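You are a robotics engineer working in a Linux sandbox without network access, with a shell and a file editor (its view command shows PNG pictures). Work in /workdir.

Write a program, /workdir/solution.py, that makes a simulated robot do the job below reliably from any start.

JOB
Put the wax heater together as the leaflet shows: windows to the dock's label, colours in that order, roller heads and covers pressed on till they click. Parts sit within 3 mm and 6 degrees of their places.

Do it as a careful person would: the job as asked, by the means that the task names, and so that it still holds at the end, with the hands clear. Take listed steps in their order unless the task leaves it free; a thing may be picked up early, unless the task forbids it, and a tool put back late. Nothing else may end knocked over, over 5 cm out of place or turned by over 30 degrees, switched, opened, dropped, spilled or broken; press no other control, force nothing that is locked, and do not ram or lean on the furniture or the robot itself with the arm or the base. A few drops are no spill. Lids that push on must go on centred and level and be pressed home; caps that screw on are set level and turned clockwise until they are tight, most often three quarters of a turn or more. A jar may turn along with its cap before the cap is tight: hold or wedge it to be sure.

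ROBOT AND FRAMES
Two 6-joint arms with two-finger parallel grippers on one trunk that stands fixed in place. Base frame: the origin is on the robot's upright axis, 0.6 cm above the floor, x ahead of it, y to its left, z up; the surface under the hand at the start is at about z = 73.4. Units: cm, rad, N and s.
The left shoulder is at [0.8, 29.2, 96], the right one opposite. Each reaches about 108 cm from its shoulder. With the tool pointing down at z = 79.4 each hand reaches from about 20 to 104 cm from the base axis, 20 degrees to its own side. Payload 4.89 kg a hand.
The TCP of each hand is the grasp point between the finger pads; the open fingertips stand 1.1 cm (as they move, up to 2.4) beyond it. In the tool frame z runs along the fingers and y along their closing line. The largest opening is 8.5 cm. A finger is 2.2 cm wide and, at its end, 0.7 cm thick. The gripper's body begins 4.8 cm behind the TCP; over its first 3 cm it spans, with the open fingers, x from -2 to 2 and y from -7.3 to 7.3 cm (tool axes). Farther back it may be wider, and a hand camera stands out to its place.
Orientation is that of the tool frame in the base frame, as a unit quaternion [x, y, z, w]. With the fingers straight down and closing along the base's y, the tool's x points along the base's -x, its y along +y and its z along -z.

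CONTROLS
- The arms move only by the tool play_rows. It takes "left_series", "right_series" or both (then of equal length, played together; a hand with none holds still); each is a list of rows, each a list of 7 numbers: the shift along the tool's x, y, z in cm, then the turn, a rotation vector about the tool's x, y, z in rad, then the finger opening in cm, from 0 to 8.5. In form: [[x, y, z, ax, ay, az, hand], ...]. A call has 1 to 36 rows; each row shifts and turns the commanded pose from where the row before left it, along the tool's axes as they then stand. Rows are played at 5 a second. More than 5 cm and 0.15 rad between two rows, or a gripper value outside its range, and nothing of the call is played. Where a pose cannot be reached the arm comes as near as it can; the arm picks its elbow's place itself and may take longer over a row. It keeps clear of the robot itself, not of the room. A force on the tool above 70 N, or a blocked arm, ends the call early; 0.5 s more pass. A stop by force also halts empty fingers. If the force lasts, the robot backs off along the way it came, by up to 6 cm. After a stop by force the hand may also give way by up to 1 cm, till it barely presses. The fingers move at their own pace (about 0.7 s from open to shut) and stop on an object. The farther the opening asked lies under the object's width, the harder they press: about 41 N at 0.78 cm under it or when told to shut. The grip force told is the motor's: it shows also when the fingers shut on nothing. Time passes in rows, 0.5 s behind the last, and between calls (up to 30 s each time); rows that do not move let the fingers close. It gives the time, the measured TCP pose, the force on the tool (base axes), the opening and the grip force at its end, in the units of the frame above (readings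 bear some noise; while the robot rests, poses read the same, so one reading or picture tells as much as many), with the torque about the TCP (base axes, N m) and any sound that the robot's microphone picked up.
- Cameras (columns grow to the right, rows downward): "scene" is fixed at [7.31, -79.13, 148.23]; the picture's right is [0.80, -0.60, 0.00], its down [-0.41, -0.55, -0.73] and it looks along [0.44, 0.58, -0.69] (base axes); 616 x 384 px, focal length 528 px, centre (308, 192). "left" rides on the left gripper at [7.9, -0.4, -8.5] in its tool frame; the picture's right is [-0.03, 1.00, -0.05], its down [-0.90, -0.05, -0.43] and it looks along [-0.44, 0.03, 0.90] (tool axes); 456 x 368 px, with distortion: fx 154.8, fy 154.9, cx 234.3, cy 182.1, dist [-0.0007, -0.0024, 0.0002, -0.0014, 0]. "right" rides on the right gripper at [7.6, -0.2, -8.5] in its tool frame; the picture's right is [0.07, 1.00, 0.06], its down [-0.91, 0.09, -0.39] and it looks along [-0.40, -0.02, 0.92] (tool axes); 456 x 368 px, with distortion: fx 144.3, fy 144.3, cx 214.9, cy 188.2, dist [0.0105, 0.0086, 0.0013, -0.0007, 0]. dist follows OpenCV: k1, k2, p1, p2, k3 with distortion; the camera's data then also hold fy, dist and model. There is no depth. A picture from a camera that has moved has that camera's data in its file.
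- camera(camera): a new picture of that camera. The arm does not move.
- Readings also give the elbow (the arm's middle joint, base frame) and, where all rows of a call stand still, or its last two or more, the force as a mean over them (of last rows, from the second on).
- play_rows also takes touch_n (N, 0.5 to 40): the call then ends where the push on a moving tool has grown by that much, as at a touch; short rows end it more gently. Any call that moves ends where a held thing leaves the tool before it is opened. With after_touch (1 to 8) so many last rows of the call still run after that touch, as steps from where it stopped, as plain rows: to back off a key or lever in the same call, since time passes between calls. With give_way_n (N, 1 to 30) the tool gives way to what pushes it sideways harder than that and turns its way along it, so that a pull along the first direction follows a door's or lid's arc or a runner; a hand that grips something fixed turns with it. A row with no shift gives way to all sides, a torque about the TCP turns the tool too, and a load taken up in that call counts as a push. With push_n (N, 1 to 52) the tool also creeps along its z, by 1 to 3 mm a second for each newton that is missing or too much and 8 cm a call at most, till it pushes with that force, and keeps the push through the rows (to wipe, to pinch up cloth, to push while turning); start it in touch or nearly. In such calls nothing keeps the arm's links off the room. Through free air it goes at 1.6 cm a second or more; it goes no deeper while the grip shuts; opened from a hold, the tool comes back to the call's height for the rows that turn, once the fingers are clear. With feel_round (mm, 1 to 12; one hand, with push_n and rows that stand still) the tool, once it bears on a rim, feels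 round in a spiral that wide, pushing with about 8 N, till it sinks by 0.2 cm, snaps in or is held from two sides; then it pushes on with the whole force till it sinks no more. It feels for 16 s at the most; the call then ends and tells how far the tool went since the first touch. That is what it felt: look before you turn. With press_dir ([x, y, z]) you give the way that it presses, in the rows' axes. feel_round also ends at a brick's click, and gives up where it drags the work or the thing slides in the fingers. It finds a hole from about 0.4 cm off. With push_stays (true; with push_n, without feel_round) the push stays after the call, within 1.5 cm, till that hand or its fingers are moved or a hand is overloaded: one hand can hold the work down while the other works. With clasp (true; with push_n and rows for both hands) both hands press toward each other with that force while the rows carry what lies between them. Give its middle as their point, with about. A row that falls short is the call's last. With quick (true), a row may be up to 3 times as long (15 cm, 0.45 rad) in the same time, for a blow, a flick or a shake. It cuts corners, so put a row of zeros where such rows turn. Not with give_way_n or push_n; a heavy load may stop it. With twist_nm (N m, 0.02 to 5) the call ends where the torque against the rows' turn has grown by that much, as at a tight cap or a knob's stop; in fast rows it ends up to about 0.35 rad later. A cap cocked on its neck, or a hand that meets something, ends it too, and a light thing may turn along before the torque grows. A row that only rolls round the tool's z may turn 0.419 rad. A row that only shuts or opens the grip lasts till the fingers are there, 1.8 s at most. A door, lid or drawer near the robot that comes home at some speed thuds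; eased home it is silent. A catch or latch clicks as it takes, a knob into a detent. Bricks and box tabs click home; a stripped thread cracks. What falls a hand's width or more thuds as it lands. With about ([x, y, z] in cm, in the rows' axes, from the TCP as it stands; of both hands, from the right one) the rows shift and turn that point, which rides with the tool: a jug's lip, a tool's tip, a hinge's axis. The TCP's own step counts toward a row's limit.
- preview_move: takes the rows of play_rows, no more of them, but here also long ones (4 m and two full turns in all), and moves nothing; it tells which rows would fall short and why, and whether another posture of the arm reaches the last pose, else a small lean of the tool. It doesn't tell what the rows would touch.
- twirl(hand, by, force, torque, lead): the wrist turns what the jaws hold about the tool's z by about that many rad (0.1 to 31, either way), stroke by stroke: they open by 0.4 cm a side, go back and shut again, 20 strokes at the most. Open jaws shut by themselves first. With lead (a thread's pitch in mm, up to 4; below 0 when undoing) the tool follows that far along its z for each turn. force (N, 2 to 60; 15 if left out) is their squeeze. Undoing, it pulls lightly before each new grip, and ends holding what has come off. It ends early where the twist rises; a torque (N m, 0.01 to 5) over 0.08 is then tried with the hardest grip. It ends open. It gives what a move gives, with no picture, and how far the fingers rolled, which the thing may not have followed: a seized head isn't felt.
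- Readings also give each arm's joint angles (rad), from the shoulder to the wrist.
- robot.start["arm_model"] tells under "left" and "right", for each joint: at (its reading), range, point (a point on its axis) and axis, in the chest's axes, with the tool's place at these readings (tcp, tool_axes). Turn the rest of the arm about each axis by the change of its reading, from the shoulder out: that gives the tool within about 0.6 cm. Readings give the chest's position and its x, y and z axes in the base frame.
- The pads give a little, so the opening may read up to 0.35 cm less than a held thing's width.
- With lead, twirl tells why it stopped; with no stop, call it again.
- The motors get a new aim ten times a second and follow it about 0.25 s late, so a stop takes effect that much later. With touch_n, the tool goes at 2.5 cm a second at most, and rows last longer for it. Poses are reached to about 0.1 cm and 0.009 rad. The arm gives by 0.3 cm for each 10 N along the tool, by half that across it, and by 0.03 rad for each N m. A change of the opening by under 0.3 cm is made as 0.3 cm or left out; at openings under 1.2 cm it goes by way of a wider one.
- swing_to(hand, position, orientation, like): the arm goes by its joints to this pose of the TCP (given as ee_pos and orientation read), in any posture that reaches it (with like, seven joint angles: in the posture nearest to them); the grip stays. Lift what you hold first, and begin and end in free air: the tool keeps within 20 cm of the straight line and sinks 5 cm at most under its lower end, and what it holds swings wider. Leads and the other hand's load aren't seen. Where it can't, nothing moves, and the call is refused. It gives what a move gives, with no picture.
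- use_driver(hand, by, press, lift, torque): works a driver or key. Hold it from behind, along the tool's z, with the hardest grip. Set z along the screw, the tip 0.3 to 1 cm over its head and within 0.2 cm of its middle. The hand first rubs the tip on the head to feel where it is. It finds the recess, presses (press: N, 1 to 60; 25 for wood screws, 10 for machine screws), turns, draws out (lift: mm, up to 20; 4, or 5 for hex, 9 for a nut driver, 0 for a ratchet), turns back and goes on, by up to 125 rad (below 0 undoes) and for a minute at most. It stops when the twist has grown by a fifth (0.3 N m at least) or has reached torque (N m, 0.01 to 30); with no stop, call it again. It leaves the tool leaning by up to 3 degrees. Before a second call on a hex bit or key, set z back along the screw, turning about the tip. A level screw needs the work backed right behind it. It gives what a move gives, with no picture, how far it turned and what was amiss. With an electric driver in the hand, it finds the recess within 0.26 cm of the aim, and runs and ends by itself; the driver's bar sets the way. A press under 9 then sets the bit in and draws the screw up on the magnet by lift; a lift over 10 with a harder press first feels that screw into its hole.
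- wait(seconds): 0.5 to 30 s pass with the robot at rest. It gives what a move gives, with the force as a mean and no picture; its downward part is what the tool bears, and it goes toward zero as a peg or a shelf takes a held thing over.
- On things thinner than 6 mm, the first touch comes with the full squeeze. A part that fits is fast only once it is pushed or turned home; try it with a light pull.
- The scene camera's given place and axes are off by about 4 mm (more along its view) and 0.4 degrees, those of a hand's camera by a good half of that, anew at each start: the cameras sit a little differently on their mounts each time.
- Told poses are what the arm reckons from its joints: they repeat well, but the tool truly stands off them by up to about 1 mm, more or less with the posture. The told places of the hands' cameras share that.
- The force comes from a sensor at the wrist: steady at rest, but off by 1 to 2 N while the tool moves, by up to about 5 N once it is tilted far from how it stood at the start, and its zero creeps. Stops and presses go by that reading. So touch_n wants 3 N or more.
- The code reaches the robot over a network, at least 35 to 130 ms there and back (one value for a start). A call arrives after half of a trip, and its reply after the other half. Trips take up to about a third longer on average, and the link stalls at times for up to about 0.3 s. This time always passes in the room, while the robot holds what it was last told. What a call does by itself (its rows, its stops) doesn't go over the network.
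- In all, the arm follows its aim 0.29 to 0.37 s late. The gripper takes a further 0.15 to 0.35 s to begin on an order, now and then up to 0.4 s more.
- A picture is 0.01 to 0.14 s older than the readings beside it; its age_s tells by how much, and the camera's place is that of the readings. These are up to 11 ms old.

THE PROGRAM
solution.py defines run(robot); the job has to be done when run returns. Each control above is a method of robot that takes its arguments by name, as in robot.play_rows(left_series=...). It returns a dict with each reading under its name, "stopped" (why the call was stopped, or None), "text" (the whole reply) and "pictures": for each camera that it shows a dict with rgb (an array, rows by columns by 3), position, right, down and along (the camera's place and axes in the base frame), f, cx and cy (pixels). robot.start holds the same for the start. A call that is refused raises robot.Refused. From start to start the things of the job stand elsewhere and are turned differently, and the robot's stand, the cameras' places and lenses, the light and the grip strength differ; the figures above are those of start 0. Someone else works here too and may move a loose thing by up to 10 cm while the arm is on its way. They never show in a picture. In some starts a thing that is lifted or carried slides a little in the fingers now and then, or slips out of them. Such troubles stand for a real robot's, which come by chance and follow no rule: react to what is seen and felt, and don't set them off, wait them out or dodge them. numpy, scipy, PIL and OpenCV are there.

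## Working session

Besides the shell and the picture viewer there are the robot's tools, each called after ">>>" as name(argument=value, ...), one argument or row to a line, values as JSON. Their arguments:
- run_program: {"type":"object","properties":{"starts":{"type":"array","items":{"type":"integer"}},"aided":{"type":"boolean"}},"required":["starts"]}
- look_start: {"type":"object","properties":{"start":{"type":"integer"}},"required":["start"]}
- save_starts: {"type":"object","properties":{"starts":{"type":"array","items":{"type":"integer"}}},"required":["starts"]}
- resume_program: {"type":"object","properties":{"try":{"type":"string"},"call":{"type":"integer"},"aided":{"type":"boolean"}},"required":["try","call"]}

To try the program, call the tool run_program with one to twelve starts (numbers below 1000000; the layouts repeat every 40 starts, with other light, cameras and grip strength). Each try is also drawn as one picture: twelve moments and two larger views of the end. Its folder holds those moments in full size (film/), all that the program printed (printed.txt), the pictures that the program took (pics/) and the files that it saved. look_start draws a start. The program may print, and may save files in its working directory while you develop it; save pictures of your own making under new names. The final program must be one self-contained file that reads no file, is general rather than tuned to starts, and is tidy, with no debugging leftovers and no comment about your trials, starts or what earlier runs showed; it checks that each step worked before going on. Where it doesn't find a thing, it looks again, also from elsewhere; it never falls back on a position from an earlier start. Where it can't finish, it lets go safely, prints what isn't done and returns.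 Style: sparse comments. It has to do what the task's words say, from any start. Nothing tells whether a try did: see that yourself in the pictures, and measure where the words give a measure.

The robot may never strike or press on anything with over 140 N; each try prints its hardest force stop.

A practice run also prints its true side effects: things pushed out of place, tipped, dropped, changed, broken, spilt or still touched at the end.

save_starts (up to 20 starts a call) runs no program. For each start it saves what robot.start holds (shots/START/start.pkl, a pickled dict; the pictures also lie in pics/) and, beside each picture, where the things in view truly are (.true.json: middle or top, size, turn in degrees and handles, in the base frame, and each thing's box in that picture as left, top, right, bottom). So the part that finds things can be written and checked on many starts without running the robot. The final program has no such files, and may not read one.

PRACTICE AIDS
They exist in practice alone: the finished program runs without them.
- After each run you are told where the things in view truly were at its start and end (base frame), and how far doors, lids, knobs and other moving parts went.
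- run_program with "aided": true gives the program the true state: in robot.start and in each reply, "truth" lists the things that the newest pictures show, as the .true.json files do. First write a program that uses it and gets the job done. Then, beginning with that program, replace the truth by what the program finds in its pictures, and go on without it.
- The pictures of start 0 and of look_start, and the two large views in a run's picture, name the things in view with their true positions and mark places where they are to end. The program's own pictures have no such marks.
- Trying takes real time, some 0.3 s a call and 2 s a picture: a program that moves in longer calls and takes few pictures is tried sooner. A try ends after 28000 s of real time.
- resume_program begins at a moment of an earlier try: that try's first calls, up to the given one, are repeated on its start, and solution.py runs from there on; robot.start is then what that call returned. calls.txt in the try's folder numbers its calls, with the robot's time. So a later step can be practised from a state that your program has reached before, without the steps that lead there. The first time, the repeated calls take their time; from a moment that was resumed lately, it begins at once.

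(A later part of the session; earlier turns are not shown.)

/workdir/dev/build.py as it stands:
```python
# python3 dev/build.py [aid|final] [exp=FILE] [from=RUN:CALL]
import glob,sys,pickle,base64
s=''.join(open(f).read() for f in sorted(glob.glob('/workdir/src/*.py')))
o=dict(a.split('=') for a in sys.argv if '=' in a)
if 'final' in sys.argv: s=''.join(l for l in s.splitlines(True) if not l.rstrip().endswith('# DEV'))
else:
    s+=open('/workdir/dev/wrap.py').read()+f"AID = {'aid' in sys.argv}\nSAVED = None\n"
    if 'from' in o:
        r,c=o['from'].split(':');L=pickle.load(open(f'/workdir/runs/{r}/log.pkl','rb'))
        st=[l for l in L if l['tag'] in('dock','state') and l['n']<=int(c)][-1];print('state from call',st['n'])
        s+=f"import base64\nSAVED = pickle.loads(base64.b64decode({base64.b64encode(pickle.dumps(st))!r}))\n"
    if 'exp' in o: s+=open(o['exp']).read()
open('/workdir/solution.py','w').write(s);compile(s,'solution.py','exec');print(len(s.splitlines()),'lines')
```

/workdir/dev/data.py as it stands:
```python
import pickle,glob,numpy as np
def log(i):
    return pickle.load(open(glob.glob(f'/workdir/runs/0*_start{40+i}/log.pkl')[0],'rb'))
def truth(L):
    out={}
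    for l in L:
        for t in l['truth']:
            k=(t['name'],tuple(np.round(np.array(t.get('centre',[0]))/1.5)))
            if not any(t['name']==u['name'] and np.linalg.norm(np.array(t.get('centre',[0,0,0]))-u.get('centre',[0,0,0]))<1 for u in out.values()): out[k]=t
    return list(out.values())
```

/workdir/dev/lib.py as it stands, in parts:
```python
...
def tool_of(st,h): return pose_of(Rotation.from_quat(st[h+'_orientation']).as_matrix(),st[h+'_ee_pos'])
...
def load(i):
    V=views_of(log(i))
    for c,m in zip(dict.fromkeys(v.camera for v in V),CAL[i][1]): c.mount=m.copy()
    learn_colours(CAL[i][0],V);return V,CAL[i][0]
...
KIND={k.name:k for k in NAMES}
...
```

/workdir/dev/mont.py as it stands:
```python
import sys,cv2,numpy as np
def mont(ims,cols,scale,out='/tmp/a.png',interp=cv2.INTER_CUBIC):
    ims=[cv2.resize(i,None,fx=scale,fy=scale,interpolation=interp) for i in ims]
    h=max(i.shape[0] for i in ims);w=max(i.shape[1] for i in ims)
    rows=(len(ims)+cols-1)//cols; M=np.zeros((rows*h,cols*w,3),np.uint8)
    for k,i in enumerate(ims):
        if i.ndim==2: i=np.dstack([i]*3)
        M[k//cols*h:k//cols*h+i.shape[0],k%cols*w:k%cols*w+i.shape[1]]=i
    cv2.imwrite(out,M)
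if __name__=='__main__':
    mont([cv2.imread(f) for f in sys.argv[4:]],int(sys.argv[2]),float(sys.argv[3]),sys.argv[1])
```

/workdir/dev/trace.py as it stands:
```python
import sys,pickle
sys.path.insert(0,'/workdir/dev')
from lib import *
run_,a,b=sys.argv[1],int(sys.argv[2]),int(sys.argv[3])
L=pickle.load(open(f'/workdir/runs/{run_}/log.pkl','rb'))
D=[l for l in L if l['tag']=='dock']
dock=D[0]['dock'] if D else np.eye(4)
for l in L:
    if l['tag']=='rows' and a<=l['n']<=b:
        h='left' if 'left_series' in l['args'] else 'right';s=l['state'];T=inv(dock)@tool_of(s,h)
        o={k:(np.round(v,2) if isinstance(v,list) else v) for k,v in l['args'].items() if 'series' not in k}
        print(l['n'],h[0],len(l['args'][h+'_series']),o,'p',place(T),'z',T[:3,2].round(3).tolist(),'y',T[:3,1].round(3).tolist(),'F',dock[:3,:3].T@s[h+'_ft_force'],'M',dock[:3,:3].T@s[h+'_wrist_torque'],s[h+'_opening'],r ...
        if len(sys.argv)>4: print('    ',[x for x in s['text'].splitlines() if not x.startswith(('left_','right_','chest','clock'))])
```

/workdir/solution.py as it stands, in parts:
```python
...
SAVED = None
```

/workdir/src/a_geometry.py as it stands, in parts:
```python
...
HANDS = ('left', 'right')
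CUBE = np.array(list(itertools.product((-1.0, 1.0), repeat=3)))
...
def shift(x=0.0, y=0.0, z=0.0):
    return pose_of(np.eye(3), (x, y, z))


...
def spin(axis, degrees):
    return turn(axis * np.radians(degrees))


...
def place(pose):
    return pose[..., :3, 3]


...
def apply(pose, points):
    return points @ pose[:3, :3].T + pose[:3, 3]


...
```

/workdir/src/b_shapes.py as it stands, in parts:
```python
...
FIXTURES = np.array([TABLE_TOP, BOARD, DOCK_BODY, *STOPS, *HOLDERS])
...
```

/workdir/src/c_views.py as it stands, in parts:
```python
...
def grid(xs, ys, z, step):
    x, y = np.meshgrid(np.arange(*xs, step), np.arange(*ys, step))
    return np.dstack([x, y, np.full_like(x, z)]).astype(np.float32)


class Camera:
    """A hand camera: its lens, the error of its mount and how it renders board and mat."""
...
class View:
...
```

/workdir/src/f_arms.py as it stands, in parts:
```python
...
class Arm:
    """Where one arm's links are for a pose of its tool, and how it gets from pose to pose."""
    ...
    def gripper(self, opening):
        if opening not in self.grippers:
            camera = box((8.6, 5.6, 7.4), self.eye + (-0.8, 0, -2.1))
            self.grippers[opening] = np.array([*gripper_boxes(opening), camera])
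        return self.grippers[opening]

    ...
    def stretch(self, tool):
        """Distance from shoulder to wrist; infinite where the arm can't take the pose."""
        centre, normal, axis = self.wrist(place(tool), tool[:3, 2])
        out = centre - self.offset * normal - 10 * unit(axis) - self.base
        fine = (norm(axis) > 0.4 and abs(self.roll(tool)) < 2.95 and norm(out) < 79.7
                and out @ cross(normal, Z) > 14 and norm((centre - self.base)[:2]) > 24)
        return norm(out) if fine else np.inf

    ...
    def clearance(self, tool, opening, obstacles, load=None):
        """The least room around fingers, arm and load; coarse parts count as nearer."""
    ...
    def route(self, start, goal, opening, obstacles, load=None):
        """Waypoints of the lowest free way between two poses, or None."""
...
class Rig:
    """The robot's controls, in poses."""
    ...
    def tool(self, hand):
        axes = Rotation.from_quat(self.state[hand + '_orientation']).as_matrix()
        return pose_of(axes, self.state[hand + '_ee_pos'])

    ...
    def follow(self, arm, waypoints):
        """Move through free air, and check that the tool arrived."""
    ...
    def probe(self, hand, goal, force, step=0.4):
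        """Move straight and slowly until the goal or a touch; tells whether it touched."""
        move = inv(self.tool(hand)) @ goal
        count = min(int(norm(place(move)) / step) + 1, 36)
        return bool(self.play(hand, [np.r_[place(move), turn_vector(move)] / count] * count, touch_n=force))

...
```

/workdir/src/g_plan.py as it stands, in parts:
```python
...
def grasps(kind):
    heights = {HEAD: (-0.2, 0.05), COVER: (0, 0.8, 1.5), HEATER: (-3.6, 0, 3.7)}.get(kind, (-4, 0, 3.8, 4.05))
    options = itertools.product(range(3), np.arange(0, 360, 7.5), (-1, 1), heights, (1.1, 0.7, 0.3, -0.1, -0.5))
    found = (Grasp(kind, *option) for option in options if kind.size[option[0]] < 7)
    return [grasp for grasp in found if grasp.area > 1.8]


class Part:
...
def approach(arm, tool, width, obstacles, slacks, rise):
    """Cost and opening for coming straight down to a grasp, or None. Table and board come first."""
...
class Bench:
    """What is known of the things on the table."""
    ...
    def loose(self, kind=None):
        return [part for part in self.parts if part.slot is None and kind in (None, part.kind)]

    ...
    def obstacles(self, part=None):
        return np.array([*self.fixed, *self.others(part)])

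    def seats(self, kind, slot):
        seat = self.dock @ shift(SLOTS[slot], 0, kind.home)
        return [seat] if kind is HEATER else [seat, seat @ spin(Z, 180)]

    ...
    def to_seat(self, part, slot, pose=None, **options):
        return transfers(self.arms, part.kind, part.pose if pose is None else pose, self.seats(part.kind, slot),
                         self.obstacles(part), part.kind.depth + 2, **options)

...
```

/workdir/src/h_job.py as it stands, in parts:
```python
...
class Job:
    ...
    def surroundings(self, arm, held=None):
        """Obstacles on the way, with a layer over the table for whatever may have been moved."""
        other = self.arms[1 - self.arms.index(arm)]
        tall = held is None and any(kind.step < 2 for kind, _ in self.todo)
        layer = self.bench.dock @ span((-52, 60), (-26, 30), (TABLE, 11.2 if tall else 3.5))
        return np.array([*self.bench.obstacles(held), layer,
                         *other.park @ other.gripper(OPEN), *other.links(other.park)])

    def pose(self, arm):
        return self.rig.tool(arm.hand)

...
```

>>> run_program(
  starts=[0,3,6,8],
  aided=true,
)

```text
start 0: the program ran to its end; ended at 867 s after 334 calls; force stops 0; side effects: none; picture: runs/013_start0/film.png
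truly, at the start (base frame, cm): cartridge heater middle [59.4, 2.5, 79.9], turned -46.0 degrees; yellow wax cartridge middle [39.0, -33.5, 80.2], turned 54.0 degrees; cartridge heater middle [56.6, 22.7, 79.9], turned -156.0 degrees; pink wax cartridge middle [53.8, -29.1, 80.2], turned 91.0 degrees; cartridge heater middle [49.8, 28.5, 78.7], turned 141.0 degrees; green wax cartridge middle [35.8, -29.8, 80.2], turned -88.0 degrees; roller head middle [37.7, 7.4, 75.8], turned 58.0 degrees; dust cover middle [32.3, -21.7, 76.3], turned 34.0 degrees; roller head middle [39.3, 15.9, 75.8], turned -78.0 degrees; dust cover middle [32.1, -37.0, 75.9], turned 177.0 degrees; roller head middle [33.2, 22.4, 75.8], turned -8.0 degrees; dust cover middle [36.9, -11.7, 76.3], turned 58.0 degrees; heater dock middle [50.8, -4.7, 76.4], turned -88.0 degrees; black job board middle [46.3, -4.9, 75.1], turned -88.0 degrees; pump head middle [64.9, -82.0, 80.2], turned -88.0 degrees; wax heater leaflet middle [79.1, -14.7, 86.7], turned -87.0 degrees
truly, at the end (base frame, cm): cartridge heater middle [50.8, -4.8, 81.1], turned -88.0 degrees; yellow wax cartridge middle [50.5, 2.9, 83.8], turned -88.0 degrees; cartridge heater middle [50.5, 2.8, 81.1], turned -88.0 degrees; pink wax cartridge middle [50.8, -4.7, 83.8], turned 92.0 degrees; cartridge heater middle [51.1, -12.3, 81.1], turned -88.0 degrees; green wax cartridge middle [51.1, -12.3, 83.8], turned -88.0 degrees; roller head middle [51.1, -12.3, 90.1], turned 93.0 degrees; dust cover middle [50.5, 2.8, 89.2], turned 92.0 degrees; roller head middle [50.8, -4.7, 90.1], turned -88.0 degrees; dust cover middle [50.8, -4.8, 89.2], turned 93.0 degrees; roller head middle [50.5, 2.9, 90.1], turned 93.0 degrees; dust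 cover middle [51.1, -12.3, 89.2], turned 92.0 degrees
  return np.nanmean(a, axis, out=out, keepdims=keepdims)
clock 867.2 real 810 cpu 33 271 AIDED 1

start 3: the program ran to its end; ended at 530 s after 267 calls; force stops 0; side effects: wax heater0 on the floor; picture: runs/013_start3/film.png
truly, at the start (base frame, cm): cartridge heater middle [54.8, 28.4, 81.2], turned 17.0 degrees; yellow wax cartridge middle [49.6, -33.6, 80.3], turned 133.0 degrees; cartridge heater middle [71.2, 15.6, 81.2], turned -96.0 degrees; pink wax cartridge middle [57.3, -26.1, 81.5], turned 75.0 degrees; cartridge heater middle [66.3, 25.5, 81.2], turned 132.0 degrees; green wax cartridge middle [58.1, -35.6, 80.3], turned 150.0 degrees; roller head middle [71.2, -2.0, 77.0], turned -158.0 degrees; dust cover middle [43.5, 4.7, 77.6], turned -21.0 degrees; roller head middle [48.3, 13.4, 77.0], turned -38.0 degrees; dust cover middle [49.2, 20.4, 77.6], turned -31.0 degrees; roller head middle [73.5, 5.9, 77.0], turned 129.0 degrees; dust cover middle [51.4, -15.5, 77.6], turned 109.0 degrees; heater dock middle [61.7, -1.9, 77.7], turned -105.0 degrees; black job board middle [57.3, -0.7, 76.4], turned -105.0 degrees; wax heater leaflet middle [89.3, -14.2, 87.9], turned -119.0 degrees
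truly, at the end (base frame, cm): yellow wax cartridge middle [49.6, -33.6, 80.3], turned 133.0 degrees; cartridge heater middle [61.7, -1.9, 82.4], turned -105.0 degrees; pink wax cartridge middle [57.3, -26.1, 81.5], turned 75.0 degrees; cartridge heater middle [63.7, 5.5, 82.4], turned -105.0 degrees; green wax cartridge middle [58.1, -35.6, 80.3], turned 150.0 degrees; roller head middle [71.2, -2.0, 77.0], turned -158.0 degrees; dust cover middle [43.5, 4.7, 77.6], turned -21.0 degrees; roller head middle [48.3, 11.3, 77.0], turned -21.0 degrees; dust cover middle [47.9, 18.4, 77.6], turned -7.0 degrees; roller head middle [73.5, 5.9, 77.0], turned 129.0 degrees; dust cover middle [51.4, -15.5, 77.6], turned 109.0 degrees; pump head middle [52.4, -79.9, 81.5], turned -105.0 degrees
Not done: heater in slot 3
Not done: pink cartridge in slot 2
Not done: yellow cartridge in slot 1
Not done: green cartridge in slot 3
Not done: roller head in slot 2
Not done: roller head in slot 1
Not done: roller head in slot 3
Not done: cover in slot 2
Not done: cover in slot 1
Not done: cover in slot 3
clock 529.8 real 413 cpu 78 109 HEARD ['heard: thud'] 109 TROUBLE stopped in row 12 (left hand): the held thing left the too 110 HEARD ['heard: thud'] 136 TROUBLE the heater is no longer where it was 186 TROUBLE no part for this step is in sight 213 TROUBLE the heater is no longer where it was

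start 6: the program ran to its end; ended at 1741 s after 686 calls; force stops 0; side effects: none; picture: runs/013_start6/film.png
truly, at the start (base frame, cm): cartridge heater middle [38.6, -13.3, 80.5], turned 122.0 degrees; yellow wax cartridge middle [44.7, -39.2, 80.9], turned 5.0 degrees; cartridge heater middle [32.0, 23.2, 79.3], turned -46.0 degrees; pink wax cartridge middle [55.7, -39.0, 80.9], turned -170.0 degrees; cartridge heater middle [57.1, 18.9, 80.5], turned 58.0 degrees; green wax cartridge middle [37.0, -34.7, 80.9], turned 91.0 degrees; roller head middle [40.6, 24.2, 75.2], turned -161.0 degrees; dust cover middle [35.1, -0.3, 76.9], turned 86.0 degrees; roller head middle [61.0, 9.5, 76.4], turned -73.0 degrees; dust cover middle [53.7, -28.3, 76.9], turned 93.0 degrees; roller head middle [35.8, 7.9, 76.4], turned 12.0 degrees; dust cover middle [61.6, -13.3, 76.9], turned -89.0 degrees; heater dock middle [52.4, -9.8, 77.0], turned -89.0 degrees; wax heater leaflet middle [77.5, -7.2, 87.3], turned -92.0 degrees; black job board middle [47.9, -9.9, 75.7], turned -89.0 degrees; towel middle [77.5, 26.8, 76.5], its own corners [[87.6, 30.4, 76.3], [83.9, 20.4, 74.3], [84.2, 21.5, 74.9], [71.4, 39.2, 75.2]], 23% lying open
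truly, at the end (base frame, cm): cartridge heater middle [52.6, -17.4, 81.7], turned -89.0 degrees; yellow wax cartridge middle [52.4, -2.3, 84.5], turned -89.0 degrees; cartridge heater middle [52.4, -9.9, 81.7], turned -89.0 degrees; pink wax cartridge middle [52.4, -9.8, 84.5], turned 91.0 degrees; cartridge heater middle [52.3, -2.2, 81.7], turned -89.0 degrees; green wax cartridge middle [52.5, -17.4, 84.5], turned 91.0 degrees; roller head middle [52.4, -2.3, 90.7], turned -88.0 degrees; dust cover middle [52.4, -9.9, 89.9], turned 91.0 degrees; roller head middle [52.5, -17.4, 90.7], turned 90.0 degrees; dust cover middle [52.3, -2.2, 89.9], turned -89.0 degrees; roller head middle [52.4, -9.8, 90.7], turned 91.0 degrees; dust cover middle [60.3, -8.1, 76.9], turned -89.0 degrees
  return np.nanmean(a, axis, out=out, keepdims=keepdims)
Not done: cover in slot 3
clock 1741.0 real 1448 cpu 104 56 AIDED 3 78 TROUBLE the part is no longer where it was 453 AIDED 3 472 AIDED 3 494 AIDED 3 554 AIDED 2

start 8: the program ran to its end; ended at 2187 s after 954 calls; force stops 0; side effects: wax cover2 is still touched; picture: runs/013_start8/film.png
truly, at the start (base frame, cm): cartridge heater middle [36.7, 20.2, 80.9], turned -69.0 degrees; yellow wax cartridge middle [43.1, -34.0, 80.0], turned -74.0 degrees; cartridge heater middle [37.1, 8.0, 80.9], turned -130.0 degrees; pink wax cartridge middle [51.8, -24.8, 81.2], turned 84.0 degrees; cartridge heater middle [51.5, 24.7, 80.9], turned -112.0 degrees; green wax cartridge middle [50.3, -34.1, 80.0], turned 16.0 degrees; roller head middle [65.0, 22.8, 76.7], turned -119.0 degrees; dust cover middle [37.9, -28.6, 77.3], turned 143.0 degrees; roller head middle [61.0, 3.5, 76.7], turned 109.0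 degrees; dust cover middle [33.3, 0.3, 77.3], turned -166.0 degrees; roller head middle [32.3, 30.1, 75.5], turned 86.0 degrees; dust cover middle [59.8, -10.1, 77.3], turned -76.0 degrees; heater dock middle [52.2, -0.3, 77.4], turned -96.0 degrees; wax heater leaflet middle [78.3, -11.4, 87.6], turned -86.0 degrees; black job board middle [47.7, 0.2, 76.1], turned -96.0 degrees; towel middle [81.5, 33.1, 76.8], its own corners [[91.9, 35.4, 76.6], [87.0, 25.9, 74.6], [87.5, 27.0, 75.2], [76.9, 46.1, 75.5]], 23% lying open
truly, at the end (base frame, cm): cartridge heater middle [52.1, -0.2, 82.1], turned -96.0 degrees; yellow wax cartridge middle [53.0, 7.4, 84.8], turned -95.0 degrees; cartridge heater middle [51.4, -7.8, 82.1], turned -95.0 degrees; cartridge heater middle [52.9, 7.3, 82.1], turned -95.0 degrees; roller head middle [53.0, 7.4, 91.0], turned 86.0 degrees; dust cover middle [37.9, -28.6, 77.3], turned 143.0 degrees; dust cover middle [36.4, 4.3, 77.2], turned -94.0 degrees; black job board middle [47.7, 0.2, 76.1], turned -96.0 degrees; heater dock middle [52.2, -0.2, 77.4], turned -96.0 degrees; pump head middle [55.5, -78.8, 81.2], turned -96.0 degrees; wax heater leaflet middle [78.3, -11.4, 87.6], turned -86.0 degrees; torn diaphragm middle [66.1, -64.7, 75.4], turned -51.0 degrees
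Stopped: the tool met something
Not done: cover in slot 1
Not done: cover in slot 3
clock 2186.6 real 1882 cpu 150 427 TROUBLE the part is no longer where it was 506 AIDED 1 564 AIDED 1 688 AIDED 3 707 AIDED 3 727 AIDED 3
```

```bash
cd /workdir; grep -E "^[0-9]+   |PRESS" runs/013_start0/notes.txt | sed -n 13,70p | cut -c1-100; echo; grep -vE "^[0-9]+   |survey|gripped|released|state" runs/013_start6/notes.txt | cut -c1-125 | awk '$1>50' | grep -vE "carried|hover" | head -70
```

```text
137   over [0.01 0.01 9.35] [0.2, -0.2, 0.3] False 
138   mouth [-0.03  0.11  7.66] [0.0, 0.1, 3.3] False 
139   lower [-0.05  0.14  0.14] [-0.6, -0.5, 9.2] False 
140   press [-0.07  0.14 -0.07] [-1.8, -0.8, 24.2] False 
160   over [-0.07 -0.03  9.41] [0.4, -0.6, -0.1] False 
161   mouth [ 0.01 -0.05  7.68] [-0.1, -0.4, 2.4] False 
162   lower [-0.    0.07  0.76] [-1.4, -1.0, 20.3] False 
163   press [-0.03  0.05  0.38] [0.0, -2.0, 19.2] False 
164   press [-0.08  0.12 -0.08] [-2.0, -1.4, 38.7] False 
185   over [-0.07 -0.02  9.39] [0.4, 0.3, -0.6] False 
186   mouth [ 0.09 -0.03  7.64] [-0.2, 1.4, 0.2] False 
187   lower [0.17 0.07 0.46] [-0.7, 1.4, 12.7] False 
188   press [ 0.15  0.08 -0.09] [-1.7, 1.6, 22.6] False 
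209   over [ 0.02 -0.21  2.15] [0.4, 0.3, 1.3] False 
210   mouth [ 0.02 -0.01  0.73] [-0.4, 0.4, 1.3] False stopped in row 12
211   feel [ 0.02 -0.04  0.59] [1.0, 1.2, 9.6] False 
212   press [ 0.01 -0.04  0.41] [2.1, 0.5, 27.4] False 
213   press [ 0.02  0.01 -0.04] [1.2, 0.2, 43.4] True 
236   over [ 0.03 -0.04  2.07] [-0.7, -0.5, -2.2] False 
237   mouth [-0.   -0.02  0.65] [-0.2, 0.1, -1.3] False stopped in row 13
238   feel [-0.01 -0.11  0.41] [0.3, -0.2, 4.6] False 
239   press [ 0.   -0.09 -0.03] [0.2, -0.9, 27.1] True 
258   over [0.01 0.11 2.01] [-1.9, -0.5, -3.9] False 
259   mouth [0.   0.04 0.64] [-1.2, -0.4, -4.2] False stopped in row 12
260   feel [-0.06  0.04  0.27] [-1.7, -1.4, 3.4] False 
261   press [-0.04 -0.08 -0.02] [-1.8, -3.6, 29.2] True 
279   over [-0.06 -0.15  6.33] [1.0, 1.6, 1.7] False 
280   mouth [-0.   -0.02  4.5 ] [1.0, 1.0, 1.7] False 
281   lower [-0.03  0.01  0.14] [1.1, 1.8, 9.7] False 
282   press [ 0.   -0.05  0.  ] [0.4, 3.7, 26.3] True 
304   over [0.02 0.04 6.32] [-1.1, -0.7, -1.7] False 
305   mouth [0.05 0.04 4.46] [-0.7, -0.9, -1.6] False 
306   lower [0.08 0.01 0.14] [-0.8, -0.9, 2.8] False 
307   press [0.03 0.01 0.01] [-1.0, -2.4, 25.2] True 
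326   over [-0.1   0.11  6.2 ] [-1.6, -0.3, -4.1] False 
327   mouth [ 0.06 -0.03  4.4 ] [-1.2, -0.5, -4.4] False 
328   lower [ 0.01 -0.02  0.09] [-1.6, -0.5, 3.5] False 
329   press [ 0.02 -0.03 -0.05] [0.3, -0.5, 23.4] True 

56 inspect cover 4 0.63 0.08 | true-est [ 0.05 -0.03  0.03] yaw 89.5 tilt 90/90
56 AIDED 3
75 inspect cover 3 0.44 0.91 | true-est [ 0.08 -0.11  0.03] yaw 0.0 tilt 90/90
78 TROUBLE the part is no longer where it was
113 inspect heater 4 0.78 0.21 | true-est [ 0.1  -0.03  0.03] yaw 0.2 tilt 0/0
136 inspect heater 4 0.85 0.2 | true-est [ 0.09 -0.1   0.03] yaw -0.4 tilt 0/0
160 inspect heater 4 0.81 0.21 | true-est [ 0.09 -0.05  0.03] yaw -0.5 tilt 0/0
185 inspect green cartridge 4 0.41 0.86 | true-est [ 0.04 -0.04  0.13] yaw 1.8 tilt 0/0
208 inspect yellow cartridge 4 0.7 0.86 | true-est [ 0.02 -0.05  0.13] yaw -0.0 tilt 0/0
232 inspect pink cartridge 4 0.64 0.86 | true-est [ 0.07 -0.13  0.13] yaw -0.1 tilt 0/0
257 inspect roller head 4 0.6 1.03 | true-est [ 0.09 -0.05  0.08] yaw -0.5 tilt 90/90
283 inspect roller head 4 0.59 1.03 | true-est [0.08 0.04 0.08] yaw 0.0 tilt 90/90
302 inspect roller head 4 0.58 0.7 | true-est [0.13 0.06 0.08] yaw -0.2 tilt 90/90
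322 inspect roller head 3 0.6 1.13 | true-est [ 0.03 -0.01  0.08] yaw 0.2 tilt 90/90
344 inspect roller head 4 0.61 1.1 | true-est [0.09 0.03 0.08] yaw 0.2 tilt 90/90
364 inspect roller head 4 0.64 0.74 | true-est [-0.   -0.01  0.08] yaw -0.2 tilt 90/90
389 inspect cover 4 0.53 0.45 | true-est [0.1  0.05 0.03] yaw 0.4 tilt 90/90
413 inspect cover 4 0.55 0.58 | true-est [ 0.06 -0.01  0.03] yaw -0.9 tilt 90/90
433 inspect cover 4 0.55 0.0 | true-est [ 0.1  -0.04  0.03] yaw -0.4 tilt 90/90
453 inspect cover 4 0.47 0.03 | true-est [-0.    0.02  0.03] yaw 89.5 tilt 90/90
453 AIDED 3
472 inspect cover 4 0.45 0.06 | true-est [ 0.03 -0.05  0.03] yaw -90.0 tilt 90/90
472 AIDED 3
494 inspect cover 4 0.54 0.16 | true-est [ 0.09 -0.08  0.03] yaw 89.3 tilt 90/90
494 AIDED 3
514 inspect cover 4 0.46 0.22 | true-est [ 0.04 -0.01  0.03] yaw 0.1 tilt 90/90
533 inspect cover 4 0.48 0.28 | true-est [ 0.04 -0.01  0.03] yaw -0.2 tilt 90/90
554 inspect cover 4 0.57 0.02 | true-est [0.1  0.05 0.03] yaw 0.2 tilt 90/90
554 AIDED 2
578 inspect cover 4 0.46 0.53 | true-est [ 0.07 -0.03  0.03] yaw 0.7 tilt 90/90
580 TROUBLE the tool met something
615 inspect cover 4 0.46 0.52 | true-est [ 0.07 -0.04  0.03] yaw 0.7 tilt 90/90
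618 TROUBLE the tool met something
653 inspect cover 4 0.46 0.5 | true-est [ 0.07 -0.04  0.03] yaw 0.7 tilt 90/90
658 TROUBLE the tool met something
```

```bash
cd /workdir; grep -vE "survey|gripped|released|state|over \[" runs/013_start8/notes.txt | cut -c1-115 | awk '$1>480' | head -75; python3 dev/trace.py 013_start3 105 111 | cut -c1-200
```

```text
484 inspect roller head 4 0.57 1.08 | true-est [0.   0.   0.08] yaw 0.2 tilt 90/90
486 hover roller head 0.56 right x 38 52 2.6 | true-est [0.   0.   0.08] yaw 0.2 tilt 90/90
491 carried roller head 4.68 | true-est [0.13 0.02 0.05] yaw -0.5 tilt 0/0
492   mouth [ 0.03 -0.03  0.71] [-1.9, 0.6, -0.2] False stopped in row 11
493   feel [ 0.   -0.05  0.43] [-0.7, 1.5, 5.4] False 
494   press [0.02 0.04 0.07] [-1.3, 1.4, 28.6] True 
506 inspect cover 4 0.59 1.03 | true-est [-0.03 -0.03  0.13] yaw 90.0 tilt 90/90
506 AIDED 1
509 hover cover 0.43 left x 0 0 6.2 | true-est [-0.03 -0.03  0.13] yaw -0.0 tilt 90/90
514 carried cover 5.6 | true-est [ 0.07 -0.01  0.08] yaw 0.4 tilt 90/90
526 inspect cover 4 0.51 0.04 | true-est [ 0.09 -0.01  0.13] yaw -0.4 tilt 90/90
528 hover cover 0.33 left x 0 0 6.2 | true-est [ 0.09 -0.01  0.13] yaw -0.4 tilt 90/90
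533 carried cover 5.6 | true-est [0.11 0.04 0.12] yaw 0.5 tilt 90/90
545 inspect cover 4 0.5 0.08 | true-est [ 0.1  -0.05  0.13] yaw 0.1 tilt 90/90
547 hover cover 0.31 left x 0 0 6.2 | true-est [ 0.1  -0.05  0.13] yaw 0.1 tilt 90/90
552 carried cover 5.6 | true-est [0.03 0.01 0.1 ] yaw -0.4 tilt 90/90
564 inspect cover 4 0.53 0.01 | true-est [ 0.12 -0.04  0.13] yaw 89.5 tilt 90/90
564 AIDED 1
566 hover cover 0.37 left x 0 0 6.2 | true-est [ 0.12 -0.04  0.13] yaw -0.5 tilt 90/90
571 carried cover 5.6 | true-est [0.1  0.   0.15] yaw 0.3 tilt 90/90
583 inspect cover 4 0.53 0.23 | true-est [0.1  0.   0.13] yaw -0.6 tilt 90/90
586 hover cover 0.39 right x 0 0 6.2 | true-est [0.1  0.   0.13] yaw -0.6 tilt 90/90
591 carried cover 5.6 | true-est [ 0.13 -0.06  0.13] yaw -0.3 tilt 90/90
603 inspect cover 4 0.53 0.38 | true-est [ 0.11 -0.03  0.13] yaw -0.5 tilt 90/90
607 hover cover 0.4 left x 38 53 4.8 | true-est [ 0.11 -0.03  0.13] yaw -0.5 tilt 90/90
612 carried cover 5.6 | true-est [-0.05  0.    0.03] yaw 0.5 tilt 0/0
613   mouth [-0.01  0.08  4.49] [-1.2, -2.7, 0.1] False 
614   lower [-0.03  0.    0.19] [-1.0, -2.2, 5.7] False 
615   press [-0.01  0.02  0.06] [0.6, -1.1, 22.0] True 
627 inspect cover 4 0.5 0.57 | true-est [ 0.12 -0.03  0.13] yaw -0.7 tilt 90/90
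631 hover cover 0.41 right x 0 0 6.2 | true-est [ 0.12 -0.03  0.13] yaw -0.7 tilt 90/90
636 carried cover 5.6 | true-est [0.09 0.06 0.11] yaw -0.3 tilt 91/90
648 inspect cover 4 0.58 0.49 | true-est [0.05 0.02 0.13] yaw -0.2 tilt 90/90
651 hover cover 0.34 left x 0 0 6.2 | true-est [0.05 0.02 0.13] yaw -0.2 tilt 90/90
656 carried cover 5.6 | true-est [0.12 0.   0.1 ] yaw -0.3 tilt 91/90
668 inspect cover 4 0.54 0.06 | true-est [0.1  0.03 0.13] yaw -0.2 tilt 90/90
671 hover cover 0.4 right x 0 0 6.2 | true-est [0.1  0.03 0.13] yaw -0.2 tilt 90/90
676 carried cover 5.6 | true-est [ 0.07 -0.03  0.08] yaw -0.3 tilt 90/90
688 inspect cover 4 0.64 0.42 | true-est [0.1  0.   0.13] yaw 89.6 tilt 90/90
688 AIDED 3
690 hover cover 0.4 right x 0 0 6.2 | true-est [0.1  0.   0.13] yaw -0.4 tilt 90/90
695 carried cover 5.6 | true-est [ 0.01 -0.05  0.04] yaw 0.3 tilt 90/90
707 inspect cover 4 0.65 0.43 | true-est [0.04 0.01 0.13] yaw 89.8 tilt 90/90
707 AIDED 3
710 hover cover 0.35 left x 0 0 6.2 | true-est [0.04 0.01 0.13] yaw -0.2 tilt 90/90
715 carried cover 5.6 | true-est [ 0.02 -0.02  0.07] yaw -0.2 tilt 90/90
727 inspect cover 4 0.55 0.27 | true-est [ 0.05 -0.04  0.13] yaw -89.7 tilt 90/90
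727 AIDED 3
730 hover cover 0.4 right x 0 0 6.2 | true-est [ 0.05 -0.04  0.13] yaw 0.3 tilt 90/90
735 carried cover 5.6 | true-est [0.02 0.03 0.08] yaw 0.6 tilt 90/90
747 inspect cover 4 0.64 0.11 | true-est [0.04 0.06 0.13] yaw -89.3 tilt 90/90
747 AIDED 3
750 hover cover 0.33 left x 0 0 6.2 | true-est [0.04 0.06 0.13] yaw 0.7 tilt 90/90
755 carried cover 5.6 | true-est [0.14 0.03 0.04] yaw -0.4 tilt 90/90
767 inspect cover 4 0.55 0.47 | true-est [ 0.11 -0.04  0.13] yaw 89.7 tilt 90/90
767 AIDED 3
771 hover cover 0.39 right x 0 0 6.2 | true-est [ 0.11 -0.04  0.13] yaw -0.3 tilt 90/90
776 carried cover 5.6 | true-est [ 0.11 -0.03  0.09] yaw 0.5 tilt 90/90
788 inspect cover 4 0.64 0.35 | true-est [ 0.12 -0.01  0.13] yaw -89.6 tilt 90/90
788 AIDED 3
791 hover cover 0.34 left x 0 0 6.2 | true-est [ 0.12 -0.01  0.13] yaw 0.4 tilt 90/90
796 carried cover 5.6 | true-est [ 0.09 -0.02  0.11] yaw 0.5 tilt 90/90
808 inspect cover 4 0.54 0.26 | true-est [ 0.05 -0.04  0.13] yaw -89.6 tilt 90/90
808 AIDED 3
810 hover cover 0.37 left x 0 0 6.2 | true-est [ 0.05 -0.04  0.13] yaw 0.4 tilt 90/90
815 carried cover 5.6 | true-est [ 0.11 -0.04  0.18] yaw 0.4 tilt 90/90
827 inspect cover 4 0.53 0.41 | true-est [ 0.1  -0.04  0.13] yaw -89.9 tilt 90/90
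827 AIDED 3
829 hover cover 0.38 left x 0 0 6.2 | true-est [ 0.1  -0.04  0.13] yaw 0.1 tilt 90/90
834 carried cover 5.6 | true-est [ 0.1  -0.02  0.08] yaw -0.5 tilt 90/90
846 inspect cover 4 0.54 0.38 | true-est [0.06 0.03 0.13] yaw 89.7 tilt 90/90
846 AIDED 3
850 hover cover 0.44 right x 0 0 6.2 | true-est [0.06 0.03 0.13] yaw -0.3 tilt 90/90
855 carried cover 5.6 | true-est [0.11 0.03 0.06] yaw 0.5 tilt 90/90
867 inspect cover 4 0.64 0.49 | true-est [0.12 0.07 0.13] yaw -89.5 tilt 90/90
106 l 10 {'touch_n': 7} p [-27.37 -14.47  10.25] z [-0.003, 0.001, -1.0] y [0.858, 0.514, -0.002] F [-0.32  0.02  0.2 ] M [ 0.02 -0.05 -0.01] 5.38 233.9 
107 l 1 {} p [-27.36 -14.46  10.28] z [-0.003, 0.003, -1.0] y [0.859, 0.512, -0.001] F [ 0.75 -0.11  0.3 ] M [ 0.02  0.03 -0.  ] 3.39 235.4 
109 l 36 {} p [-23.3  -12.75  25.19] z [-0.005, -0.004, -1.0] y [0.532, 0.847, -0.006] F [-0.41 -0.01  0.6 ] M [ 0.   -0.08 -0.02] 0.0 238.3 stopped in row 12 (left hand): the held thing left the tool
110 l 18 {} p [-41.58 -12.88  21.67] z [-0.001, -0.083, -0.997] y [-1.0, 0.002, 0.001] F [ 0.63 -0.04 -0.  ] M [ 0.02  0.07 -0.01] 8.5 242.7 
```

```bash
cd /workdir; cat >> dev/lib.py <<'E'
def runlog(r): return pickle.load(open(f'/workdir/runs/{r}/log.pkl','rb'))
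def arms_of(L):
    P=[l for l in L if l['tag']=='pic'][:2]
    return [Arm(l['cam'],apply(inv(tool_of(l['state'],l['cam'])),np.array(l['pic']['position']))) for l in P]
def bench_at(L,n):
    S=[l for l in L if l['tag']=='state' and l['n']<=n][-1]
    B=Bench(arms_of(L),S['dock'],None);B.fixed=S['fixed']
    for k,P,s in S['parts']: B.parts.append(Part(KIND[k],P));B.parts[-1].slot=s
    B.todo=[(KIND[k],s) for k,s in S['todo']];return B
def views_at(L,a,b):
    C={}
    for l in [l for l in L if l['tag']=='pic'][:2]: C[l['cam']]=Camera(l['pic'])
    for h,c in [l for l in L if l['tag']=='dock'][0]['cameras'].items(): vars(C[h]).update(c)
    V=[]
    for l in L:
        if l['tag']=='pic' and a<=l['n']<=b and l['cam']!='scene':
            h=l['cam'];V.append(View(C[h],l['pic'],tool_of(l['state'],h),l['state'][h+'_opening']));V[-1].n=l['n'];V[-1].truth=l['truth'];V[-1].hand=h
    return V
E
grep -E "hover|state" runs/013_start6/notes.txt | cut -c1-60 | awk '$1>240' | paste - - | head -20; python3 dev/trace.py 013_start6 577 581 | cut -c1-200;  tail -5 runs/013_start8/notes.txt | cut -c1-150; python3 dev/trace.py 013_start8 950 954 | cut -c1-200
python3 - <<'E'
import sys;sys.path.insert(0,'dev')
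from lib import *
for r,n in (('013_start8',526),('013_start8',668),('013_start6',433),('013_start6',283)):
    L=runlog(r);B=bench_at(L,n);print(r,n,[(k.name,s) for k,s in B.todo][:3],'leaflet',(inv(B.dock)@B.fixed[len(FIXTURES)])[:3].round(1).tolist())
    for k,slot in B.todo[:1]:
      for p in B.loose(k):
        Q=inv(B.dock)@p.pose;print(' ',k.name,place(Q),'z',Q[:3,2],[(t.arm.hand,round(t.cost,1)) for t in itertools.islice(B.to_seat(p,slot),1)])
      for arm in B.arms:
        ok=sorted({round(float(np.degrees(np.arctan2(*( (inv(B.dock)@g@G.pose)[1:3,2]*(1,-1)))))) for g in B.seats(k,slot) for G in grasps(k) if G.axis==0 and G.pose[2,2]<-.2 and approach(arm,g@G.pose,G.width,B.obstacles(p),(1.4,.7),k.depth+2)})
        print('   put',arm.hand,ok)
E
```

```text
248 state 6	261 hover roller head 0.52 right x 30 60 3.2 | true-est [ 0.
273 state 5	285 hover roller head 0.49 left x 0 0 4.0 | true-est [0.08 0
294 state 5	304 hover roller head 0.42 left x 52 37 2.6 | true-est [0.13
316 state 4	326 hover roller head 0.48 right x 0 0 4.0 | true-est [ 0.03
335 state 4	347 hover roller head 0.55 left x 0 0 4.0 | true-est [0.09 0
356 state 4	368 hover roller head 0.62 right x 38 53 2.6 | true-est [-0.
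381 state 3	392 hover cover 0.63 right x 30 60 4.8 | true-est [0.1  0.05
405 state 2	415 hover cover 0.38 right x 0 0 6.2 | true-est [ 0.06 -0.01
424 state 2	436 hover cover 0.33 left x 0 0 6.2 | true-est [ 0.1  -0.04 
445 state 2	455 hover cover 0.34 left x 0 0 6.2 | true-est [-0.    0.02 
464 state 2	476 hover cover 0.4 right x 0 0 6.2 | true-est [ 0.03 -0.05 
485 state 2	497 hover cover 0.35 left x 0 0 6.2 | true-est [ 0.09 -0.08 
506 state 2	516 hover cover 0.35 left x 0 0 6.2 | true-est [ 0.04 -0.01 
525 state 2	537 hover cover 0.4 right x 0 0 6.2 | true-est [ 0.04 -0.01 
546 state 2	558 hover cover 0.18 left x 38 52 5.8 | true-est [0.1  0.05 
570 state 1	607 state 1
645 state 1	
577 l 19 {} p [-11.58  -5.57  11.97] z [0.141, 0.631, -0.763] y [0.982, 0.008, 0.188] F [-0.43 -1.29  0.9 ] M [ 0.07 -0.06  0.  ] 8.52 1496.2 
579 l 30 {} p [-67.88  -8.78  36.87] z [0.001, -0.004, -1.0] y [-0.929, -0.371, 0.001] F [-0.7  -0.18  0.6 ] M [ 0.06 -0.15  0.03] 8.52 1505.3 
580 r 36 {} p [-1.66  6.74  8.53] z [-0.001, -0.048, -0.999] y [1.0, -0.019, -0.0] F [-0.48  0.81 49.6 ] M [-2.36 -0.1   0.01] 7.64 1513.4 
581 r 36 {} p [ 40.85 -13.73  19.26] z [0.002, -0.038, -0.999] y [-1.0, 0.001, -0.002] F [ 0.2 -0.1  0.4] M [ 0.03  0.03 -0.  ] 8.52 1521.5 
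947 inspect cover 4 0.56 0.09 | true-est [0.05 0.02 0.13] yaw 90.0 tilt 90/90
947 AIDED 3
949 hover cover 0.35 left x 0 0 6.2 | true-est [0.05 0.02 0.13] yaw -0.0 tilt 90/90
952 gripped cover 5.6 | true-est [0.05 0.04 0.13] yaw -0.0 tilt 90/90
953 TROUBLE stopped in row 7 (left hand): the held thing left the tool; the commanded pose is now the measured one
950 l 10 {'touch_n': 7} p [ -2.94 -16.03   2.59] z [0.002, -0.006, -1.0] y [-1.0, 0.007, -0.002] F [-0.22 -0.83  1.2 ] M [ 0.11 -0.04 -0.03] 7.64 2179.4 
951 l 1 {} p [ -2.93 -16.03   2.6 ] z [0.002, -0.006, -1.0] y [-1.0, 0.007, -0.002] F [-0.31 -0.93  1.3 ] M [ 0.13 -0.04 -0.02] 5.6 2181.7 
953 l 12 {} p [ -3.07 -16.03   8.55] z [-0.002, -0.0, -1.0] y [-1.0, 0.001, 0.002] F [-0.44 -0.65  1.1 ] M [ 0.09 -0.07 -0.02] 4.48 2183.5 stopped in row 7 (left hand): the held thing left the tool; t
954 l 11 {} p [ -2.98 -15.93   5.84] z [-0.004, 0.002, -1.0] y [-1.0, 0.001, 0.004] F [-9.49 -8.86 48.1 ] M [-0.17  0.14 -0.04] 0.0 2186.6 
013_start8 526 [('cover', 1), ('cover', 0), ('cover', 2)] leaflet [[23.6, -1.7, -1.0, 7.2], [4.2, 9.8, 5.9, 31.8], [0.0, 0.0, 14.5, 13.3]]
  cover [-12.  -16.    1.7] z [ 0. -1.  0.] [('left', np.float64(4.1))]
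  cover [ 29.57 -11.46   1.7 ] z [ 0.85 -0.52  0.  ] [('left', np.float64(5.0))]
  cover [  1.25 -18.87   1.7 ] z [ 0.33 -0.94  0.  ] [('right', np.float64(3.7))]
   put left [-53, -45, -38, -30, -23, -22, -15, -8, 0, 8, 15, 22, 23, 30, 38, 45, 53, 60, 67, 68, 75]
   put right [-53, -45, -38, -30, -23, -22, -15, -8, 0, 8, 15, 22, 23, 30, 38, 45, 53]
013_start8 668 [('cover', 0), ('cover', 2)] leaflet [[23.6, -1.7, -1.0, 7.2], [4.2, 9.8, 5.9, 31.8], [0.0, 0.0, 14.5, 13.3]]
  cover [ -6.  -16.    1.7] z [ 0. -1.  0.] [('left', np.float64(4.1))]
  cover [ 29.57 -11.46   1.7 ] z [ 0.85 -0.52  0.  ] [('left', np.float64(5.2))]
   put left [-45, -38, -30, -23, -22, -15, -8, 0, 8, 15, 22, 23, 30, 38, 45, 53, 60, 67, 68, 75]
   put right [-45, -38, -30, -23, -22, -15, -8, 0, 8, 15, 22, 23, 30, 38, 45, 53]
013_start6 433 [('cover', 0), ('cover', 2)] leaflet [[23.9, 0.9, 0.5, -1.4], [-2.1, 10.0, 6.0, 30.0], [0.0, -0.0, 14.5, 13.3]]
  cover [-1.55  7.88  1.7 ] z [-0. -1.  0.] []
  cover [  6.  -16.    1.7] z [-0. -1.  0.] [('left', np.float64(4.5))]
   put left [-53, -45, -38, -30, -23, -22, -15, -8, 0, 8, 15, 22, 23, 30, 38, 45, 53]
   put right [-53, -45, -38, -30, -23, -22, -15, -8, 0, 8, 15, 22, 23, 30, 38, 45, 53, 60, 68, 75]
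013_start6 283 [('roller head', 0), ('roller head', 2), ('cover', 1)] leaflet [[23.9, 0.9, 0.5, -1.4], [-2.1, 10.0, 6.0, 30.0], [0.0, -0.0, 14.5, 13.3]]
  roller head [-19.07   9.08   1.15] z [ 0.27 -0.96  0.  ] [('left', np.float64(4.4))]
  roller head [-34.2  -11.    -0.05] z [-0.95 -0.3   0.  ] [('right', np.float64(4.5))]
   put left [-53, -45, -38, -30, -23, -22, -15, -8, 0, 8, 15, 22, 23, 30, 38, 45, 53]
   put right [-45, -38, -30, -23, -22, -15, -8, 0, 8, 15, 22, 23, 30, 38, 45, 53, 60, 68]
```

```bash
cd /workdir; python3 dev/trace.py 013_start6 618 618 | cut -c1-200;python3 dev/trace.py 013_start6 658 658 | cut -c1-200
python3 - <<'E'
import sys;sys.path.insert(0,'dev')
from lib import *
for r,n in (('013_start8',526),('013_start8',668),('013_start6',433),('013_start6',283)):
    L=runlog(r);B=bench_at(L,n);J=Job.__new__(Job);J.bench=B;J.arms=B.arms;J.todo=B.todo
    k,slot=B.todo[0]
    for p in B.loose(k):
        for t in itertools.islice(B.to_seat(p,slot),1):
            arm=t.arm;tool=p.pose@t.grasp.pose;hover=shift(z=k.depth+2)@t.goal@t.grasp.pose;load=inv(t.grasp.pose)@k.box
            pads = apply(tool @ arm.gripper(t.before)[0], CUBE);rise = apply(p.box, CUBE)[:, 2].max() - pads[:, 2].min() + 1.5
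            O=J.surroundings(arm,p)
            print(r,n,arm.hand,arm.route(tool,hover,t.grasp.width,O,load) is not None,arm.route(arm.park,shift(z=rise)@tool,t.before,J.surroundings(arm)) is not None)
            print('  up from pick',np.array([arm.clearance(shift(z=z)@tool,t.grasp.width,O,load) for z in range(0,30,2)]))
            print('  up from hover',np.array([arm.clearance(shift(z=z)@hover,t.grasp.width,O,load) for z in range(0,20,2)]))
            print('  stretch',np.array([arm.stretch(shift(z=z)@tool) for z in range(0,30,2)]),place(tool),hover[2,3]-tool[2,3])
E
```

```text
618 r 36 {} p [-1.73  6.54  8.54] z [-0.003, -0.052, -0.999] y [1.0, -0.015, -0.002] F [ 0.22  0.9  50.1 ] M [-2.3  -0.09  0.03] 7.64 1599.5 
658 r 3 {} p [-1.73  6.72  8.58] z [-0.005, -0.046, -0.999] y [1.0, -0.023, -0.004] F [ 0.92  1.08 44.2 ] M [-2.15 -0.02  0.04] 7.64 1688.9 
013_start8 526 left False True
  up from pick [-3.5  -1.5   0.5   0.83  0.93  1.34  2.03  2.97  2.99  3.01  3.04  3.1   3.17  3.25  3.34]
  up from hover [1.12 0.84 0.71 0.7  0.71 0.73 0.76 0.81 0.87 0.94]
  stretch [20.5  20.47 20.64 21.   21.53 22.24 23.09 24.09 25.2  26.42 27.72 29.11 30.57 32.08 33.64] [35.21 13.49 78.3 ] 21.024190333971305
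013_start8 526 left False False
  up from pick [-6.73 -6.38 -5.81 -5.23 -4.66 -4.09 -3.52 -2.95  -inf  -inf  -inf  -inf  -inf  -inf  -inf]
  up from hover [1.4  1.4  1.4  1.42 1.46 1.5  1.56 1.63 1.71 1.8 ]
  stretch [77.   77.17 77.39 77.66 77.99 78.36 78.79 79.26   inf   inf   inf   inf   inf   inf   inf] [ 36.17 -30.75  78.84] 21.112362985092204
013_start8 526 right True True
  up from pick [-3.5  -1.5   0.5   2.5   2.41  2.3   2.21  2.14  2.1   2.08  2.09  2.12  2.17  2.23  2.32]
  up from hover [2.   2.91 2.88 2.77 2.65 2.54 2.42 -inf -inf -inf]
  stretch [29.02 28.84 28.79 28.89 29.12 29.49 29.99 30.61 31.34 32.18 33.13 34.16 35.28 36.47 37.73] [30.99 -0.18 78.2 ] 21.260038079680314
013_start8 668 left False True
  up from pick [-3.5  -1.5   0.5   2.5   2.55  2.41  2.3   2.21  2.16  2.14  2.15  2.19  2.24  2.32  2.41]
  up from hover [1.98 1.96 1.96 1.96 1.98 2.02 2.06 2.11 2.17 2.24]
  stretch [24.87 24.66 24.6  24.71 24.98 25.4  25.97 26.68 27.51 28.47 29.52 30.67 31.91 33.22 34.59] [34.49  7.53 78.2 ] 21.260047543563857
013_start8 668 left False False
  up from pick [-6.73 -6.38 -5.81 -5.23 -4.66 -4.09 -3.52 -2.95  -inf  -inf  -inf  -inf  -inf  -inf  -inf]
  up from hover [1.95 1.94 1.93 1.94 1.97 2.   2.05 2.1  2.17 2.24]
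  stretch [77.   77.17 77.39 77.66 77.99 78.36 78.79 79.26   inf   inf   inf   inf   inf   inf   inf] [ 36.17 -30.75  78.84] 21.112363196896354
013_start6 433 left False False
  up from pick [-3.5  -1.5   0.5   0.52  0.49  0.48  0.48  0.49  0.52  0.56  0.62  0.65  0.65  0.65  0.65]
  up from hover [0.78 0.78 0.79 0.81 0.85 0.9  0.97 1.04 1.14 1.24]
  stretch [49.24 49.2  49.24 49.36 49.57 49.85 50.21 50.64 51.15 51.74 52.39 53.11 53.9  54.74 55.65] [ 34.9 -16.2  77.9] 20.560044263241522
013_start6 283 left False True
  up from pick [-3.5  -1.5   0.5   1.58  1.88  1.84  1.82  1.8   1.8   1.82  1.84  1.89  1.94  2.01  2.09]
  up from hover [0.79 0.76 0.74 0.74 0.75 0.77 0.81 0.87 0.94 1.02]
  stretch [44.1  43.99 43.98 44.05 44.21 44.47 44.81 45.23 45.74 46.34 47.   47.75 48.56 49.44 50.39] [59.87  9.12 78.12] 16.531428064453422
013_start6 283 right False True
  up from pick [-4.14 -2.7  -0.7   1.3   1.6   1.81  1.84  1.84  1.86  -inf  -inf  -inf  -inf  -inf  -inf]
  up from hover [1.28 1.23 1.2  1.18 1.18 1.19 1.22 1.26 1.31 1.38]
  stretch [76.58 76.73 76.93 77.18 77.48 77.83 78.24 78.69 79.19   inf   inf   inf   inf   inf   inf] [40.19 25.26 76.92] 17.731428064453425
```

```bash
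cd /workdir; cat > dev/x2.py <<'E'
def real_run(robot):
    rig = Rig(robot); dock = SAVED['dock']
    for h, op, azs in (('right', 8.5, (180, 135, 90, 0)), ('right', 3.0, (180, 90)), ('left', 5.6, (180, -135, -90, 0, 45))):
        arm = rig.arms[HANDS.index(h)]; rig.asked[h] = op
        for az in azs:
            R = spin(Z, 90) @ spin(X, 180) @ spin(Z, -az)
            if not np.isfinite(arm.stretch(dock @ shift(0, -10, 8) @ R)): print(h, az, 'no reach'); continue
            d = apply(spin(Z, az), X); out = []
            rig.follow(arm, [dock @ shift(0, -16, 30) @ R])
            for z in (0.5, -1, -2, -3, -4, -5, -6, -7, -8, -9, -10.5, -12.5, -14.5):
                G = arm.gripper(op); P = np.array([apply(g, grid((-1, 1.1), (-1, 1.1), t, 2).reshape(-1, 3)) for g in G for t in np.linspace(-1, 1, 21)]).reshape(-1, 3)
                m = (P[P[:, 2] > z] @ d).max()
                far = max(m + 1.5, 14 if az in (0, 45) and z < -2.5 else 0)
                T = lambda e: dock @ shift(0, -1.7 - e, 17.45 + z) @ R
                cur = rig.tool(h); up = T(far); up[2, 3] = cur[2, 3]
                rig.follow(arm, [up])
                if rig.probe(h, T(far), 6, .5): out.append((z, 'hit')); break
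                t = rig.probe(h, T(m - 1.5), 3.5, .25)
                out.append(f"{z}: {-1.7 - place(inv(dock) @ rig.tool(h))[1]:.1f}{'' if t else '<'}/{m:.1f}")
            print(h, op, az, *out, sep='  ')
            up = dock @ shift(0, -16, 30) @ R; lo = up.copy(); lo[2, 3] = rig.tool(h)[2, 3]; rig.follow(arm, [lo, up])
        rig.follow(arm, [arm.park])
E
python3 dev/build.py exp=dev/x2.py from=013_start0:334
```

```text
state from call 311
1461 lines
```

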